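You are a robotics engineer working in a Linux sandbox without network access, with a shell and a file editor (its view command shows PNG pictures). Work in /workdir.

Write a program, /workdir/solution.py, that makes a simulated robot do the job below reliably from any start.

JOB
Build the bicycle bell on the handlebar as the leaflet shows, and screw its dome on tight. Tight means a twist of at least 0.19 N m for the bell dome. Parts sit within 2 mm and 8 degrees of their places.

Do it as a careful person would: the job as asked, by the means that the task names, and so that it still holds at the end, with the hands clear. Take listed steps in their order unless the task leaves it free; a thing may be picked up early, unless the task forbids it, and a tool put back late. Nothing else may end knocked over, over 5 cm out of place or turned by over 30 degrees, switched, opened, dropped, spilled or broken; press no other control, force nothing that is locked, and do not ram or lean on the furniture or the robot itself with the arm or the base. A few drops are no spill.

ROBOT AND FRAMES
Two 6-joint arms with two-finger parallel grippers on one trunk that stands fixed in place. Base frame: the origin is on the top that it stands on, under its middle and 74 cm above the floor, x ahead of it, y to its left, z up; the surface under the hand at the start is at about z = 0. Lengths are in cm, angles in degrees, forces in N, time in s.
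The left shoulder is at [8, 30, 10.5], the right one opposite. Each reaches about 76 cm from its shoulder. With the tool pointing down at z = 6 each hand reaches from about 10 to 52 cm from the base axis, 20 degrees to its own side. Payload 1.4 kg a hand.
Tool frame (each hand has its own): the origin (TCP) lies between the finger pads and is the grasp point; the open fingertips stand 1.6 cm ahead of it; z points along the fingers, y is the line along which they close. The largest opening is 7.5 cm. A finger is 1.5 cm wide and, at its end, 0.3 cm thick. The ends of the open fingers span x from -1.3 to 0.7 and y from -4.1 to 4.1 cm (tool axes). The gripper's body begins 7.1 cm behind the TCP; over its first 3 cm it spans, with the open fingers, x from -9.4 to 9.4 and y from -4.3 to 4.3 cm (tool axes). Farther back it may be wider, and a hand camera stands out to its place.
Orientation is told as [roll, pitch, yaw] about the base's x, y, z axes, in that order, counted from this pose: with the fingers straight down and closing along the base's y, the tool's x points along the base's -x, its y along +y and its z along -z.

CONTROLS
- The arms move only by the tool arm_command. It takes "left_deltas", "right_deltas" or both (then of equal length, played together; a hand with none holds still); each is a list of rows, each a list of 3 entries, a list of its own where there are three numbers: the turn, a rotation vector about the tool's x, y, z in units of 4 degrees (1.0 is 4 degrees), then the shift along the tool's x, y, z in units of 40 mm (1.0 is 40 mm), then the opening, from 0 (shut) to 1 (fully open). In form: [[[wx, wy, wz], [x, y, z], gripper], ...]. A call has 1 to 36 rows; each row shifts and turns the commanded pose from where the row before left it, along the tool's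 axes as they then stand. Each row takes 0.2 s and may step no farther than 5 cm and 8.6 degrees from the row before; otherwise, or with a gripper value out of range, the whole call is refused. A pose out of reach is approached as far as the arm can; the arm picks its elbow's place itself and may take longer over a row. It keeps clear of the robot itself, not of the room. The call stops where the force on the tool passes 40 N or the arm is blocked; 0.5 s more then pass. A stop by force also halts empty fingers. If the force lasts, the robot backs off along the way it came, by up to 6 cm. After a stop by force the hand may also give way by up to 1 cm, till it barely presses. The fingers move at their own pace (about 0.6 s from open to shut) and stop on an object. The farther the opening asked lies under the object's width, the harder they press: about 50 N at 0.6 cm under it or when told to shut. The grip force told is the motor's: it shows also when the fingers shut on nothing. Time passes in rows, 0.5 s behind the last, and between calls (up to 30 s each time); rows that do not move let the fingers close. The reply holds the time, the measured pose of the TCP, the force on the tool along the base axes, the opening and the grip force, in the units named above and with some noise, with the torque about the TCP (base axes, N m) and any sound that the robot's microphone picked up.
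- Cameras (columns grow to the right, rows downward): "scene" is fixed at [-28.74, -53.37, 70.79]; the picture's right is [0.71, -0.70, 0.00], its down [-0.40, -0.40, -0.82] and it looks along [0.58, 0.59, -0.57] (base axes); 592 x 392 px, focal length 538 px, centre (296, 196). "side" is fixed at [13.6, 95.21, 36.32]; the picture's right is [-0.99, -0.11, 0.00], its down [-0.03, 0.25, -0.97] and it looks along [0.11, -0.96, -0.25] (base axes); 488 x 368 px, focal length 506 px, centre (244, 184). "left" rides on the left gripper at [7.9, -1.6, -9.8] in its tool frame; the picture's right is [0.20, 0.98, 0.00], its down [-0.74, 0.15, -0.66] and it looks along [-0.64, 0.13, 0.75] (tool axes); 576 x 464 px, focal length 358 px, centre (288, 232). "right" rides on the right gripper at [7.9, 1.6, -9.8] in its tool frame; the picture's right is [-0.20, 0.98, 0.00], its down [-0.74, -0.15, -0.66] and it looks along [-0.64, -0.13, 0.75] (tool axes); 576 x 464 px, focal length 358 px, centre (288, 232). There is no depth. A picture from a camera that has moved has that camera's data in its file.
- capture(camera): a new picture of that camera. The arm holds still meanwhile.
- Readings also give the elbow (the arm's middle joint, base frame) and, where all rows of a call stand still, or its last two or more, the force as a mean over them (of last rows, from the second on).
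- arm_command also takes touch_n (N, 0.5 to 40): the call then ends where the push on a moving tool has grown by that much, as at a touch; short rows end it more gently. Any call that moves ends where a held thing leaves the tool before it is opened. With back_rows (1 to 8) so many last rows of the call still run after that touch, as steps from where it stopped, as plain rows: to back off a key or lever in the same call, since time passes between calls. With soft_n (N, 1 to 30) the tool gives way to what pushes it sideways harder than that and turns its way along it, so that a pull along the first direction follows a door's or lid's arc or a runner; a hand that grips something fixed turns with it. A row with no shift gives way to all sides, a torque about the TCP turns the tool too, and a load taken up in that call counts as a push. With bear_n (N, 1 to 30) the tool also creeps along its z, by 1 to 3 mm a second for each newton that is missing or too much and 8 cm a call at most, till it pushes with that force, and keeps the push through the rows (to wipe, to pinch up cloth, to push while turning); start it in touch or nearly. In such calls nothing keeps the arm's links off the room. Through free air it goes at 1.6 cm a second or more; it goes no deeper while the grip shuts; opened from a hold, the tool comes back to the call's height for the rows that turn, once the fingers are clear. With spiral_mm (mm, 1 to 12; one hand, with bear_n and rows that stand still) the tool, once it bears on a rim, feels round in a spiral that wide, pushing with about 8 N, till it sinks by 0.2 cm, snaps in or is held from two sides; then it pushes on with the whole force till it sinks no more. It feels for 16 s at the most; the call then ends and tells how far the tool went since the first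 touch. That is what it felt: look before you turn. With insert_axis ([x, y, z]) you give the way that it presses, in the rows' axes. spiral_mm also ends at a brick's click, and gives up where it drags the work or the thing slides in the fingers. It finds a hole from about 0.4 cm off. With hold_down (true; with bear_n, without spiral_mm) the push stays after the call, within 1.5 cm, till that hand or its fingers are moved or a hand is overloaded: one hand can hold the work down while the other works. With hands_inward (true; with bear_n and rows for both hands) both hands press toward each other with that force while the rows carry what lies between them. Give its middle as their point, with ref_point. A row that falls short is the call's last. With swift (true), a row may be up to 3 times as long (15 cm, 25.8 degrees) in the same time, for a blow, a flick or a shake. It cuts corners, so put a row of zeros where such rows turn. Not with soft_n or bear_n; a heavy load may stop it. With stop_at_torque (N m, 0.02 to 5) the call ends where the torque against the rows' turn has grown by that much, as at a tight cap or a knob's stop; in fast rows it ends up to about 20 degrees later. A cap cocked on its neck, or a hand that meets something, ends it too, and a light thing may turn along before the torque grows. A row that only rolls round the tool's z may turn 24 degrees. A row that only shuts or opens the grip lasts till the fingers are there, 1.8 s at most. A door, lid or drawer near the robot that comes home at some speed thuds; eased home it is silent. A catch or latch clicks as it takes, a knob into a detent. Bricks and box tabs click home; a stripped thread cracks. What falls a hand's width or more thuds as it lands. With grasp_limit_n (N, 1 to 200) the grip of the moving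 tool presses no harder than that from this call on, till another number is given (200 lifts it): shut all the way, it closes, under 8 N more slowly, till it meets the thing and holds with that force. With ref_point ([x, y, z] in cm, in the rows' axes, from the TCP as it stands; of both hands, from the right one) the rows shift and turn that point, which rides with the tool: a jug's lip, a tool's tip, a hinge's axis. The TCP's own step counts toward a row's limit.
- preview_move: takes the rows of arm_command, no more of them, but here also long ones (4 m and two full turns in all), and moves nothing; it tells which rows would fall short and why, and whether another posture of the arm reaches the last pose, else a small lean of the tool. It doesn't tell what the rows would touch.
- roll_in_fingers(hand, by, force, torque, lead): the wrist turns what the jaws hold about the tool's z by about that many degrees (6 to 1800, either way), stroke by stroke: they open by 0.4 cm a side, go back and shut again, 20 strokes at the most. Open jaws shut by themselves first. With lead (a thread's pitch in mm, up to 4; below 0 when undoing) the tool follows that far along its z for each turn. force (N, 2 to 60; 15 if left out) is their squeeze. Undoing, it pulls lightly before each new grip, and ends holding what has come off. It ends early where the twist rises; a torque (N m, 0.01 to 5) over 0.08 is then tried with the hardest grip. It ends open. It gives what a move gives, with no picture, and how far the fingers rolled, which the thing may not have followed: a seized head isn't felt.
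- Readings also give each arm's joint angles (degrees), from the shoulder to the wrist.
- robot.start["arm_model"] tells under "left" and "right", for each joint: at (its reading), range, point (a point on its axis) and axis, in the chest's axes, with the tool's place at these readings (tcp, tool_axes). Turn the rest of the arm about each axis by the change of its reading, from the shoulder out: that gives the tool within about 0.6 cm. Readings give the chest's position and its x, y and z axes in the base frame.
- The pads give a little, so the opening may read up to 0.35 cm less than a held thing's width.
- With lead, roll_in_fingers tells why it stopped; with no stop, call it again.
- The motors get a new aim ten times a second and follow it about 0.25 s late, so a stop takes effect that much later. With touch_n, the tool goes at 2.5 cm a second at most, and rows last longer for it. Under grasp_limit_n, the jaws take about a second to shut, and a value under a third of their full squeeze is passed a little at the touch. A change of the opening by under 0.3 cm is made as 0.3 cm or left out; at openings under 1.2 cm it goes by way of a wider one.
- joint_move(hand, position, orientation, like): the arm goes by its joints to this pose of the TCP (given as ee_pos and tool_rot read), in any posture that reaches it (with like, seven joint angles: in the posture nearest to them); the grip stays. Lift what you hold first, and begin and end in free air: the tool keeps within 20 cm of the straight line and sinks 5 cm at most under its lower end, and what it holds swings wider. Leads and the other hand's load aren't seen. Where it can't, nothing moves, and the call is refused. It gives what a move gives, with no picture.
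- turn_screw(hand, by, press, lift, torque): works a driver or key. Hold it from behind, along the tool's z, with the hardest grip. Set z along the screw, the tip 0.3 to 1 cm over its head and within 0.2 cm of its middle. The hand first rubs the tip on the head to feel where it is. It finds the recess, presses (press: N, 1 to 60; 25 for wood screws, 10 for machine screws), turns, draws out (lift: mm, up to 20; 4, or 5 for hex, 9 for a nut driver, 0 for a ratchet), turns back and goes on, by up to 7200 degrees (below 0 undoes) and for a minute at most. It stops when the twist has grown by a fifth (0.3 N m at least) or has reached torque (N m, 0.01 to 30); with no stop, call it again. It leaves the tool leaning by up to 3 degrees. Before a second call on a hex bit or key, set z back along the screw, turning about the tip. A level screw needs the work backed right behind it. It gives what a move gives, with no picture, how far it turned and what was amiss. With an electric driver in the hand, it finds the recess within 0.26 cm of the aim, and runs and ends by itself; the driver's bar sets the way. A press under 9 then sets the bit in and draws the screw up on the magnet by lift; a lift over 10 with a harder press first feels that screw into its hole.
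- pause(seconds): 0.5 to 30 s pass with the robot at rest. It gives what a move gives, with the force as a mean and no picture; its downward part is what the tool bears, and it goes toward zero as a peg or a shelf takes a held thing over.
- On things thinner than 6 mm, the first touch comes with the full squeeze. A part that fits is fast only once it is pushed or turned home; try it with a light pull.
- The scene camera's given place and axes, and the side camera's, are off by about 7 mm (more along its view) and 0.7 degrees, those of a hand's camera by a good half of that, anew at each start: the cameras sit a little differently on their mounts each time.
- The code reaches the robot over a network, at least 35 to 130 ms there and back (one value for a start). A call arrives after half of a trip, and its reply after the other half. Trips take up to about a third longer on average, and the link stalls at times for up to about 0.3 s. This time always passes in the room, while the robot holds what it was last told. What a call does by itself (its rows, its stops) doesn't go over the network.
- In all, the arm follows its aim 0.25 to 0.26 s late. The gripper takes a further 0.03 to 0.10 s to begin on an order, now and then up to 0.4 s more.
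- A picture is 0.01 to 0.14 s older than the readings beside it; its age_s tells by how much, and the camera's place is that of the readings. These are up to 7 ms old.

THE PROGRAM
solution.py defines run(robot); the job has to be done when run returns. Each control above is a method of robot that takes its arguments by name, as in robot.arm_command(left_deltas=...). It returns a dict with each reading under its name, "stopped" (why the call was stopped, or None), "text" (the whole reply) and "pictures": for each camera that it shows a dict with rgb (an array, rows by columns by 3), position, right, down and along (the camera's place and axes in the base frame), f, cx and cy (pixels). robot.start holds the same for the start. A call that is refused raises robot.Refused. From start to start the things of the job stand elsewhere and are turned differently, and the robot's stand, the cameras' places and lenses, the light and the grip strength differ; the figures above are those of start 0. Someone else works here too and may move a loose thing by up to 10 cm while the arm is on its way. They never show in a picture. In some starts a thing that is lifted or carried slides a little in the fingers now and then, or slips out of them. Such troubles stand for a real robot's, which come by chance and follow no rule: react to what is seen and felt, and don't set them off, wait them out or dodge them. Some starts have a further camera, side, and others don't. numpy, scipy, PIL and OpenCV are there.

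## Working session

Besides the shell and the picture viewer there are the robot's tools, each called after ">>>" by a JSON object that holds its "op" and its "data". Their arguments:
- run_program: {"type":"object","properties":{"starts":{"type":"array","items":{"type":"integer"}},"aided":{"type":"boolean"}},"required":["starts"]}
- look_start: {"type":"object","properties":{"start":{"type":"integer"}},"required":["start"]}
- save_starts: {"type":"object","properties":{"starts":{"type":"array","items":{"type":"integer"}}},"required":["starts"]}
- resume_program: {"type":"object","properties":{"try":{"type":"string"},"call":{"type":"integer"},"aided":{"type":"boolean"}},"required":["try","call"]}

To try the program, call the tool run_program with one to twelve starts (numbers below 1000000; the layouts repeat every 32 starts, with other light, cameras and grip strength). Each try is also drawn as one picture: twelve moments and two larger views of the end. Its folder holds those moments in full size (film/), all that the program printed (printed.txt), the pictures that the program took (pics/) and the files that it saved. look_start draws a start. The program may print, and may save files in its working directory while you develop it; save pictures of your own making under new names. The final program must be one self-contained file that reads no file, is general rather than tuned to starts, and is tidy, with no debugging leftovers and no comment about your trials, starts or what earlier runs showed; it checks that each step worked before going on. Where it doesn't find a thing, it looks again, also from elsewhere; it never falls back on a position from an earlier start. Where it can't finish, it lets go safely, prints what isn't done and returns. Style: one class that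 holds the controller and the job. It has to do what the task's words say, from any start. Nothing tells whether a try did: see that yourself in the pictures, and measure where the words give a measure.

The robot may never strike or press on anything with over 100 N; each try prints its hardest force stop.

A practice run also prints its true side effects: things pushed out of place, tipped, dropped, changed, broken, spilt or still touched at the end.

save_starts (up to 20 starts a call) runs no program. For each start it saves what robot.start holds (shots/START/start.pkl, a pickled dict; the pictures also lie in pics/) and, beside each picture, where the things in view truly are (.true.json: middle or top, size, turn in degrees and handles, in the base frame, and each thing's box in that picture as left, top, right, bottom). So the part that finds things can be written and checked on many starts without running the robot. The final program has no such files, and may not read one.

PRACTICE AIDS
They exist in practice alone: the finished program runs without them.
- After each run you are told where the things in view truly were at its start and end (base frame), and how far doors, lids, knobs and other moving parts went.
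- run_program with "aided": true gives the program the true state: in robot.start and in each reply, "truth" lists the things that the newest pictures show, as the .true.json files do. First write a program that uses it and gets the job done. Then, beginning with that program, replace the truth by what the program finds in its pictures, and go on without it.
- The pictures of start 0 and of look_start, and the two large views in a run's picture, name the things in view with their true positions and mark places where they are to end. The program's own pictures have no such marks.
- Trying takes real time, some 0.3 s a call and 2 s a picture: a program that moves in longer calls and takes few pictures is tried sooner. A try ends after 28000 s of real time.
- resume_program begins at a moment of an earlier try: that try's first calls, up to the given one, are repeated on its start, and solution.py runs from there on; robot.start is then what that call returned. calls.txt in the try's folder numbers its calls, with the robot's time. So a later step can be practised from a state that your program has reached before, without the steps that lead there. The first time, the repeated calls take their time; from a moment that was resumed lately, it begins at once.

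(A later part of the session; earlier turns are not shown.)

```bash
cd /workdir/dev; wc -l p*.py; df -h /workdir | tail -1; cat build.py
```

```text
   139 p1_geometry.py
   127 p2_shapes.py
   251 p3_vision.py
   194 p4_arm.py
  1259 p5_job.py
  1970 total
/dev/vda        252G   34G   48G  41% /
import sys,glob,re
src=''.join(open(f).read() for f in sorted(glob.glob('/workdir/dev/p[0-9]_*.py')))
if sys.argv[1:]==['--final']:
    out=[]
    for l in src.split('\n'):
        if l.endswith('# dbg'): continue
        if l.endswith('  # dedent'): l=l[4:-len('  # dedent')]
        out.append(l)
    src=re.sub(r'\n{4,}','\n\n\n','\n'.join(out)).rstrip('\n')+'\n'
    compile(src,'s','exec')
    for i,l in enumerate(src.split('\n')):
        if len(l)>120: print('long',i+1,l)
        if re.search(r'self\.say|robot\.(show|true|snapshot)|\.note\b',l): print('LEFT',i+1,l)
elif len(sys.argv)>1: src+='\n\n'+open(sys.argv[1]).read()
open('/workdir/solution.py','w').write(src);print(len(src.split('\n')),'lines')
```

```bash
cd /workdir/dev; sed -n 1,420p p5_job.py
```

```text
# ------------------------------------------------------------------------------------------------ job

import sys; sys.path.insert(0, '/workdir/dev'); np.set_printoptions(linewidth=200, suppress=True, precision=2)  # dbg
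HOVER, CLOSE = 3.5, 1.3  # how high over a grasp or a seat the hand stops to look
PARKING = (17, -15, 14)  # the stance of an idle hand
OPEN_HAND, IDLE_ARM = finger_shape(WIDEST), shape(disc(9, 0, 40, 'plain', step=9))
APART = 6  # how far from the meeting a hand begins and ends a hand-over
ADRIFT = [.5, .5, 1, .5, .5, .5]  # how far a calibrated hand may still be turned and shifted
LIFT = 1.2  # how much higher the hand turns back on the dome, so as to pass the lever's thumb pad
STEP = .22  # the length of a step when feeling downward
PULL = np.array([1, 1, 1, .25, .25, 0])  # how far the command is led aside meanwhile, at the most
TIGHT = .19  # N m; the twist is read with the wrist's friction in it, so it is taken to twice that


class Trouble(Exception):
    """A step didn't come off, and may be tried again."""


class Failure(Exception):
    """The job can't be finished."""


class BellBuilder:
    """Moves the two arms, keeps track of where things are, and builds the bell."""

    def __init__(self, robot):
        self.robot = robot
        self.reading = robot.start
        self.arms = {hand: arm_model(robot.start, hand) for hand in HANDS}
        self.active = HANDS[0]
        self.places = {}
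        self.last_known = dict.fromkeys(PARTS, np.eye(4))
        self.checked = set()
        self.sightings = []
        self.tried = []
        self.glimpses = []
        self.fixtures = shape(
            prism(oblong(150, 150), -5, 0, 'plain', step=50), disc(6.5, 0, 12, 'plain'), disc(3.5, 12, 90, 'plain'),
            *[disc(4.3, 0, 35, 'plain', arm.foot[:2]) for arm in self.arms.values()])
        self.table = None

    def say(self, *a): getattr(self.robot, 'say', print)(f'{self.reading["time_s"]:6.1f} #{getattr(self.robot, "n", 0)}', *[np.round(x, 2) if isinstance(x, (float, np.floating, np.ndarray)) else x for x in a])  # dbg
    # -- moving

    def joints(self, hand):
        return np.array(self.reading[hand + '_joint angles'])[JOINTS]

    def width(self, hand):
        return self.reading[hand + '_gripper_width']

    def holds(self, hand):
        """Tells whether something keeps the fingers from closing as far as they are told."""
        return self.width(hand) > self.arms[hand].opening + .2

    def correction(self, hand, q):
        """From where the tool is read to where it truly is, at these joint readings."""
        arm = self.arms[hand]
        return arm.drift @ forward(arm, q + arm.offsets)[0] @ inv(forward(arm, q)[0])

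    def tool(self, hand):
        return self.correction(hand, self.joints(hand)) @ read_tool(self.reading, hand)

    def rows(self, hand, path):
        arm, way = self.arms[hand], np.r_[[self.tool(hand)], path]
        aims = inv(self.correction(hand, inverse(arm, way)[0] - arm.offsets)) @ way
        steps = twist(inv(aims[:-1]) @ aims[1:]) / 4
        return [[step[:3].tolist(), step[3:].tolist(), arm.opening / WIDEST] for step in steps]

    def command(self, hand, rows, **options):
        self.active = hand
        try:
            self.reading = self.robot.arm_command(**{hand + '_deltas': rows}, **options)
        except self.robot.Refused as refusal:
            raise Trouble(f'a move was refused: {refusal}')
        return self.reading['stopped']

    def stay(self, hand, count=1, **options):
        return self.command(hand, [[[0, 0, 0], [0, 0, 0], self.arms[hand].opening / WIDEST]] * count, **options)

    def along(self, hand, path):
        """How far along a path the hand is."""
        return norm(gap(path, self.tool(hand)) * [.3, .3, .3, 1, 1, 1], axis=1).argmin()

    def follow(self, hand, path, **options):
        """Moves through these poses, passing over those out of reach.

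        A stop is a trouble, unless an option asks for it: then True is returned.
        """
        self.arms[hand].parked = False
        while len(path):
            way = np.r_[between(self.tool(hand), path[0], 4.), path[1:]]
            stopped = self.command(hand, self.rows(hand, way[:36]), **options)
            done = self.along(hand, way[:36]) + 2 if 'out of reach' in self.reading['text'] else 36
            if 'out of reach' in self.reading['text']: self.say('SHORT', done, len(way), self.joints(hand))  # dbg
            path = way[max(done, len(way) - len(path) + 1):]
            if self.arms[hand].held and not self.holds(hand):
                raise Trouble(f'the {self.arms[hand].held.name} has slipped out of the fingers')
            if stopped and options:
                return True
            if stopped or not options and norm(self.reading[hand + '_force']) > 15:
                raise Trouble(stopped or f'the {hand} hand has run into something')

    def move(self, hand, goal, step=1.):
        self.follow(hand, between(self.tool(hand), goal, step))

    def draw_back(self, hand):
        tool = self.tool(hand)
        self.follow(hand, through([tool, drawn(tool, RISE), drawn(tool, HOVER)], .8))

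    def settle(self, hand, goal, within=.05, tries=4):
        """Moves to a pose in free air, and makes up for what the soft joints leave."""
        for _ in range(tries):
            self.move(hand, goal, .6)
            miss = gap(goal, self.tool(hand))
            if norm(miss[3:5]) < within and abs(miss[5]) < 3 * within and norm(miss[:3]) < 1:
                break
            if norm(self.reading[hand + '_force']) > 6:
                raise Trouble(f'the {hand} hand is caught on something')

    def lower(self, hand, goal, past=0.):
        """Comes down onto a pose, or so far past it, in small steps; the joints stick if they have to reverse.

        Where the hand bears on something first, it eases off. Returns how high over the pose it got to.
        """
        pull, lag = np.zeros(6), 0
        while lag < 2:
            here = self.tool(hand)
            miss = gap(goal, here)
            if miss[5] > past - .05:
                self.say('lower free', miss)  # dbg
                return -miss[5]
            step = np.clip(pull + miss / 2, -PULL, PULL) - pull
            pull, step[5] = pull + step, max(.6 * (miss[5] - past) - .04, -STEP)
            self.move(hand, nudged(here, step))
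            sunk = (here - self.tool(hand))[2, 3]
            lag -= step[5] + sunk
            if sunk < .06 and self.reading[hand + '_force'][2] > 3.5:
                break
        here = self.tool(hand)
        self.say('lower bears', gap(goal, here), lag, self.reading[hand + '_force'][2])  # dbg
        self.move(hand, shifted(here, Z * np.clip(lag - .1, 0, .7)))
        return (here - goal)[2, 3]

    def grip(self, hand, opening, **options):
        self.arms[hand].opening = min(opening, WIDEST)
        self.stay(hand, **options)

    def placed(self, *but):
        return [(SHAPES[name], T) for name, T in self.places.items() if name not in but]

    def obstacles(self, hand, *but):
        """What a hand has to keep clear of; the other one will be parked, unless it holds a part."""
        other = partner(hand)
        beside = (whole_hand(self.tool(other), self.width(other)) if self.arms[other].held else
                  [(IDLE_ARM, pose(shift=carry(self.stance(other, *PARKING), Z * TIP)))])
        return [(self.fixtures, np.eye(4)), *beside, *self.placed(*but)]

    def room(self, hand, tools, opening, *but, enough=3.):
        return hand_room(tools, opening, self.obstacles(hand, *but), enough)

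    def can_hold(self, hand, place):
        """Tells whether the hand can bring its part to this place, as it holds it now."""
        arm = self.arms[hand]
        tool = place @ inv(arm.held.T)
        return inverse(arm, tool)[1] > 1 and self.room(hand, tool, arm.held.width + .15, enough=1) > -.25

    def raised(self, hand, T, height):
        """T lifted to this height, if lower, and leaning outward as far as the arm needs for that."""
        arm = self.arms[hand]
        outward = unit((T[:3, 3] - arm.foot) * [1, 1, 0])
        leans = np.outer(np.arange(0, 44, 4), np.cross(outward, Z))
        poses = nudged(T, np.c_[leans, np.tile(Z * max(height - T[2, 3], 0), (len(leans), 1))])
        q, spare = inverse(arm, poses)
        best = np.minimum(spare, 2).argmax()
        return (poses[best], q[best]) if spare[best] > -1 else (T, inverse(arm, T)[0])

    def route(self, hand, here, goal, back, height):
        """A way that keeps to this height, and leaves and nears low poses so far along the fingers."""
        start, end = (backed(T, back * (T[2, 3] < 9)) for T in (here, goal))
        (a, q_a), (b, q_b) = self.raised(hand, start, height), self.raised(hand, end, height)
        way = forward(self.arms[hand], np.linspace(q_a, q_b, 41))[0]
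        size = np.abs(twist(inv(way[:-1]) @ way[1:]))
        count = int(40 * max(norm(size[:, :3], axis=1).max() / 7, norm(size[:, 3:], axis=1).max() / 3.5)) + 1
        way = forward(self.arms[hand], np.linspace(q_a, q_b, count + 1)[1:])[0]
        return np.concatenate([through([here, start, a], 1.5), way, through([b, end, goal], 1.5)])

    def lack(self, hand, way):
        """How much room the hand, its load and the joints lack along a way; near its ends less will do."""
        arm = self.arms[hand]
        room = self.room(hand, way, max(arm.opening, self.width(hand)))
        if arm.held:
            load = carry(way @ arm.held.T, SHAPES[arm.held.name].points[::15])
            room = np.minimum(room, clearance(load, self.obstacles(hand)))
        wanted = np.minimum(*(.3 * norm(way[:, :3, 3] - way[end, :3, 3], axis=1) + room[end] - .2 for end in (0, -1)))
        return ((wanted.clip(max=2) - room).clip(0) + 3 * (wanted.clip(max=.7) - room).clip(0)
                + (-inverse(arm, way)[1] / 4).clip(0, 1))

    def bent(self, hand, way):
        """A way, bent at random where it lacks room, as far as that frees it."""
        dice, lack = np.random.default_rng(0), self.lack(hand, way)
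        for _ in range(150):
            if lack.max() < .6:
                break
            peak, width = np.clip(lack.argmax() + dice.integers(-2, 3), 1, len(way) - 2), dice.integers(4, 20)
            flanks = max(peak - width, 0), peak, min(peak + width, len(way) - 1)
            bump = np.outer(np.interp(range(len(way)), flanks, (0, 1, 0)), dice.normal(0, (3, 3, 3, 1, 1, 1)))
            other = np.r_[way[:1], through(nudged(way, bump), 1.4)]
            freed = self.lack(hand, other)
            if norm(freed) < norm(lack):
                way, lack = other, freed
        self.say('bent', _, lack.max(), len(way))  # dbg
        return way[1:]

    def travel(self, hand, goal):
        """Goes to a pose in free air by the lowest way that keeps clear."""
        self.arms[hand].drift = np.eye(4)
        here, routes = self.tool(hand), []
        for back, height in product((0, 5), (0, 6, 9, 13, 16, 20)):
            path = self.route(hand, here, goal, back, height)
            probes = np.r_[[here], through([here, *path], 1.)]
            routes.append((self.lack(hand, probes).max(), len(routes), path, probes))
            if routes[-1][0] == 0:
                break
        lack, _, path, probes = min(routes)
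        if lack > .5: self.say('tight route', np.array([r[0] for r in routes]))  # dbg
        self.follow(hand, self.bent(hand, probes) if lack > 1 else path)

    def stance(self, hand, radius, bearing, height, lean=0, roll=0):
        """A tool pose told from the arm's foot; bearing and roll count toward the robot's middle."""
        foot = self.arms[hand].foot
        inward = -np.sign(foot[1])
        return (pose(Z * bearing * inward, foot) @ pose(-Y * lean, [radius, 0, height])
                @ pose(Z * roll * inward) @ DOWN)

    def park(self, hand):
        if not self.arms[hand].parked:
            self.travel(hand, self.stance(hand, *PARKING))
            self.arms[hand].parked = True

    def go(self, hand, goal):
        """Travels with one hand, the other being out of the way."""
        self.park(partner(hand))
        self.travel(hand, goal)

    # -- looking

    def look(self, hand):
        pic = picture(self.robot.capture(camera=hand)['pictures'][hand], self.arms[hand].tinge)
        pic.hand, pic.q, pic.read = hand, self.joints(hand), read_tool(self.reading, hand)
        pic.fingers = finger_shape(self.width(hand))
        return self.repose(pic)

    def repose(self, pic):
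        """Brings the place of a picture's camera up to date with the calibration."""
        pic.tool = self.correction(pic.hand, pic.q) @ pic.read
        pic.T, pic.screens = pic.tool @ self.arms[pic.hand].mount, [(pic.fingers, pic.tool)]
        return pic

    def sight(self, name, pic):
        """Tells whether a picture shows the bell, or the board, and keeps what it shows for the calibration."""
        spread = [3, 3, 10, 3, 3, 2]
        finds = [search(name, pic, blob, UPRIGHT, 0, spread) for blob in blobs(pic, name)[:2]]
        finds += [locate(SHAPES[name], self.places[name], pic, spread)] if name in self.places else []
        found = max(finds, key=merit, default=None)
        if not found or found.match < LOOKS[name].match or found.share < .3:
            return False
        doubt = 9 * inv(found.sureness + .01 * np.eye(6)) + np.diag(np.square([.3, .3, .3, .12, .12, .12]))
        self.sightings.append(NS(name=name, hand=pic.hand, q=pic.q, merit=found.match * found.share,
                                 T=inv(self.correction(pic.hand, pic.q)) @ found.T,
                                 weight=np.linalg.cholesky(inv(doubt)).T))
        return True

    def calibrate(self):
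        """Finds the joints' zero errors under which the bell and the board show level, and the bell at one place."""
        def misses(unknown):
            self.arms['left'].offsets, self.arms['right'].offsets = unknown[:6], unknown[6:12]
            self.places['bell'] = pose(Z * unknown[12], [*unknown[13:], TABLE_TO_FLOOR])
            out = [unknown[:12]]
            for seen in self.sightings:
                T = self.correction(seen.hand, seen.q) @ seen.T
                if seen.name == 'board':
                    self.places['board'] = pose(Z * heading(T[:3, 0]), T[:3, 3] * [1, 1, 0])
                miss = seen.weight @ gap(self.places[seen.name], T)
                out.append(miss / (1 + miss @ miss / 16) ** .4)
            return np.concatenate(out)

        self.sightings.sort(key=lambda seen: seen.merit)
        for bell in [seen.T for seen in self.sightings if seen.name == 'bell'][-1:]:
            guess = np.r_[np.zeros(12), heading(bell[:3, 0]), bell[:2, 3]]
            misses(least_squares(misses, guess, xtol=1e-3, ftol=1e-3).x)

    def stand(self, name, spot):
        """The height of the part's stand on the board if it is at this spot, else 0."""
        if name not in STANDS or 'board' not in self.places:
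            return 0
        return STANDS[name][2] * (norm(np.abs(carry(inv(self.places['board']), spot)[:2]) - STANDS[name][:2]) < 1.5)

    def floor(self, name, spot):
        """The height of what a part at this spot would lie on."""
        heights = np.arange(0, 2.2, .05)
        column = (spot * [1, 1, 0] + np.outer(heights, Z))[:, None]
        return heights[clearance(column, self.placed('leaflet', *PARTS)) < .02].max(initial=self.stand(name, spot))

    def grounded(self, name, T, way=Z):
        """T set straight if it is near a way that the part may lie, and moved along this way till it rests."""
        for rest in LOOKS[name].rests:
            up = T[:3, :3] @ lying(name, rest)[2, :3]
            if angle(up, Z) < 5:
                T = nudged(T, np.r_[np.degrees(np.cross(up, Z)), 0, 0, 0])
        points, way, stand = carry(T, SHAPES[name].points[::3]), way / way[2], self.stand(name, T[:3, 3])
        if stand and T[2, 2] > .99:
            return shifted(T, way * (stand - points[:, 2].min()))
        rises, ground = np.arange(-1.2, 1, .02), [(self.fixtures, np.eye(4)), *self.placed(name, 'leaflet')]
        free = clearance(points + np.outer(rises, way)[:, None], ground, .1) > -.08
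        return shifted(T, way * min(rises[1:][free[1:] & ~free[:-1]] + .07, key=abs, default=0))

    def spot(self, name, pic, rests=None, least=0.):
        """Looks for a loose part anywhere in a picture; returns its merit if that is over the least."""
        others, finds = self.placed(name, 'board'), []
        for blob in blobs(pic, name)[:6]:
            if not hidden([(self.fixtures, np.eye(4)), *others], pic.T[:3, 3], blob.spot[None] + Z * .3, .25)[0]:
                finds += [search(name, pic, blob, rest, self.floor(name, blob.spot), [4, 4, 15, 2, 2, .4], others)
                          for rest in rests or LOOKS[name].rests]
                best = max(finds, key=lambda found: merit(found) + .04 * (found.T[2, 2] > .9))
                self.glimpses.append(best)
                self.say('   rests', name, np.array([merit(f) for f in finds]), least)  # dbg
                if merit(best) > max(due_match(name, best.T), least):
                    self.places[name] = self.grounded(name, best.T, best.T[:3, 3] - pic.T[:3, 3])
                    self.say('spotted', name, best.match, best.share, twist(best.T))  # dbg
                    return merit(best)

    def spot_astray(self, name, pic):
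        """Looks for a part that lies anyhow on the bell's base."""
        middle, look = self.places['bell'][:3, 3] + Z * .7, LOOKS[name]
        patch = NS(pixel=project(pic, middle), scale=3 / look.span * pic.f / norm(middle - pic.T[:3, 3]))
        best = max((search(name, pic, patch, rest, TABLE_TO_FLOOR + rise, [15, 15, 15, 2, 2, .4], self.placed(name))
                    for rest in look.rests for rise in (0, .8)), key=merit)
        self.say('astray', name, best.match, best.share, twist(inv(self.places['bell']) @ best.T))  # dbg
        self.robot.show(pic, [(name, best.T), ('bell', self.places['bell'])], 'astray')  # dbg
        if merit(best) > look.match:
            self.places[name] = self.grounded(name, best.T, best.T[:3, 3] - pic.T[:3, 3])
            return True

    def in_view(self, hand, tool):
        """How well the hand's camera would show each point of the table from this pose."""
        lens = self.arms[hand].lens
        lens.T = tool @ self.arms[hand].mount
        shown = framed(lens, project(lens, self.table), 30)
        shown[shown] = ~hidden([(OPEN_HAND, tool), *self.placed(*PARTS, 'board')], lens.T[:3, 3], self.table[shown], .8)
        return shown * np.minimum(26 / norm(self.table - lens.T[:3, 3], axis=1), 1) ** 3

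    def near(self, place, distance):
        """How near each point of the table is to a place, from 1 down to 0."""
        return np.exp(-norm((self.table - place[:3, 3])[:, :2], axis=1) / distance)

    def repeats(self, tools):
        """How often a hand has been sent to each of these poses to look for a part or to take it."""
        misses = (np.abs(tools - T) for T in self.tried)
        return sum((norm(miss[..., :3, 3], axis=-1) < 1) & (miss[..., :3, :3] < .3).all((-1, -2)) for miss in misses)

    def find(self, names, doubt):
        """Looks about until these parts are spotted, first where the doubt about the table is greatest."""
        views = []
        for hand in HANDS * any(name not in self.places for name in names):
            tools = np.array([self.stance(hand, radius, bearing, height, lean, roll)
                              for (radius, height, lean), bearing, roll in product(
                                  ((19, 13, 0), (27, 12, 0), (35, 10, 0), (43, 11, 20), (50, 12, 35)),
                                  range(-45, 91, 15), (-80, 0, 80))])
            tools = tools[(inverse(self.arms[hand], tools)[1] > 3) & (self.room(hand, tools, WIDEST) > 2)]
            views += [NS(hand=hand, tool=tool, shows=self.in_view(hand, tool) / (1 + self.repeats(tool)))
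                      for tool in tools]
        for _ in range(30):
            if all(name in self.places for name in names):
                break
            views.sort(key=lambda view: view.shows @ doubt * (.6 if self.arms[view.hand].parked else 1))
            view = views.pop()
            self.tried.append(view.tool)
            self.arms[view.hand].opening = WIDEST
            self.go(view.hand, view.tool)
            pic, doubt = self.look(view.hand), doubt * (1 - .85 * view.shows)
            for name in names:
                if name not in self.places:
                    self.spot(name, pic)

    def survey(self):
        """Measures the cameras' and the joints' errors, and finds what the same pictures show."""
        pics, outlooks = [], []
        for turn, hand in product((0, -15, 10), HANDS):
            if sum(pic.shows_bell for pic in pics if pic.hand == hand) < 3:
                self.go(hand, self.stance(hand, 25, 0, 24, 55))
                outlooks.append(self.look(hand))
                self.arms[hand].mount = camera_on_tool(outlooks[-1])
                for radius, bearing, roll in ((24, 30, 0), (26, 60, 0), (30, 55, -70), (30, 35, 70), (28, 40, 110)):
                    self.go(hand, self.stance(hand, radius, bearing + turn, 15, 0, roll))
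                    pics.append(self.look(hand))
                    self.sight('board', pics[-1])
                    pics[-1].shows_bell = self.sight('bell', pics[-1])
                self.calibrate()
                for pic in pics:
                    pic.shows_bell = pic.shows_bell or self.sight('bell', self.repose(pic))
                self.calibrate()
        if 'bell' not in self.places:
            raise Failure('the base of the bell is not to be seen')
        bell, (across, along) = self.places['bell'], BENCH
        self.places['leaflet'] = find_leaflet(
            [picture(self.robot.start['pictures']['scene']), *map(self.repose, outlooks + pics)], bell)
        walls = ((across + 50, -49), (across + 50, 49), (0, along + 55), (0, -along - 55))
        self.fixtures = shape(self.fixtures,
                              *[prism(oblong(50, 50, at=at), -10, 90, 'plain', T=bell, step=50) for at in walls])
        self.table = carry(bell, np.mgrid[-across:across:3, -along:along:3, -6:-5].reshape(3, -1).T)
        unseen = np.prod([1 - .85 * self.in_view(pic.hand, pic.tool) for pic in pics], 0) * self.near(bell, 25)
        self.find(['board'], unseen * self.near(bell @ pose(shift=Y * 25), 10))
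        for name in PARTS:
            best = 0
            for pic in pics:
                if best < 1.25 * LOOKS[name].match:
                    best = self.spot(name, pic, least=best) or best
        self.find(PARTS, unseen)
```

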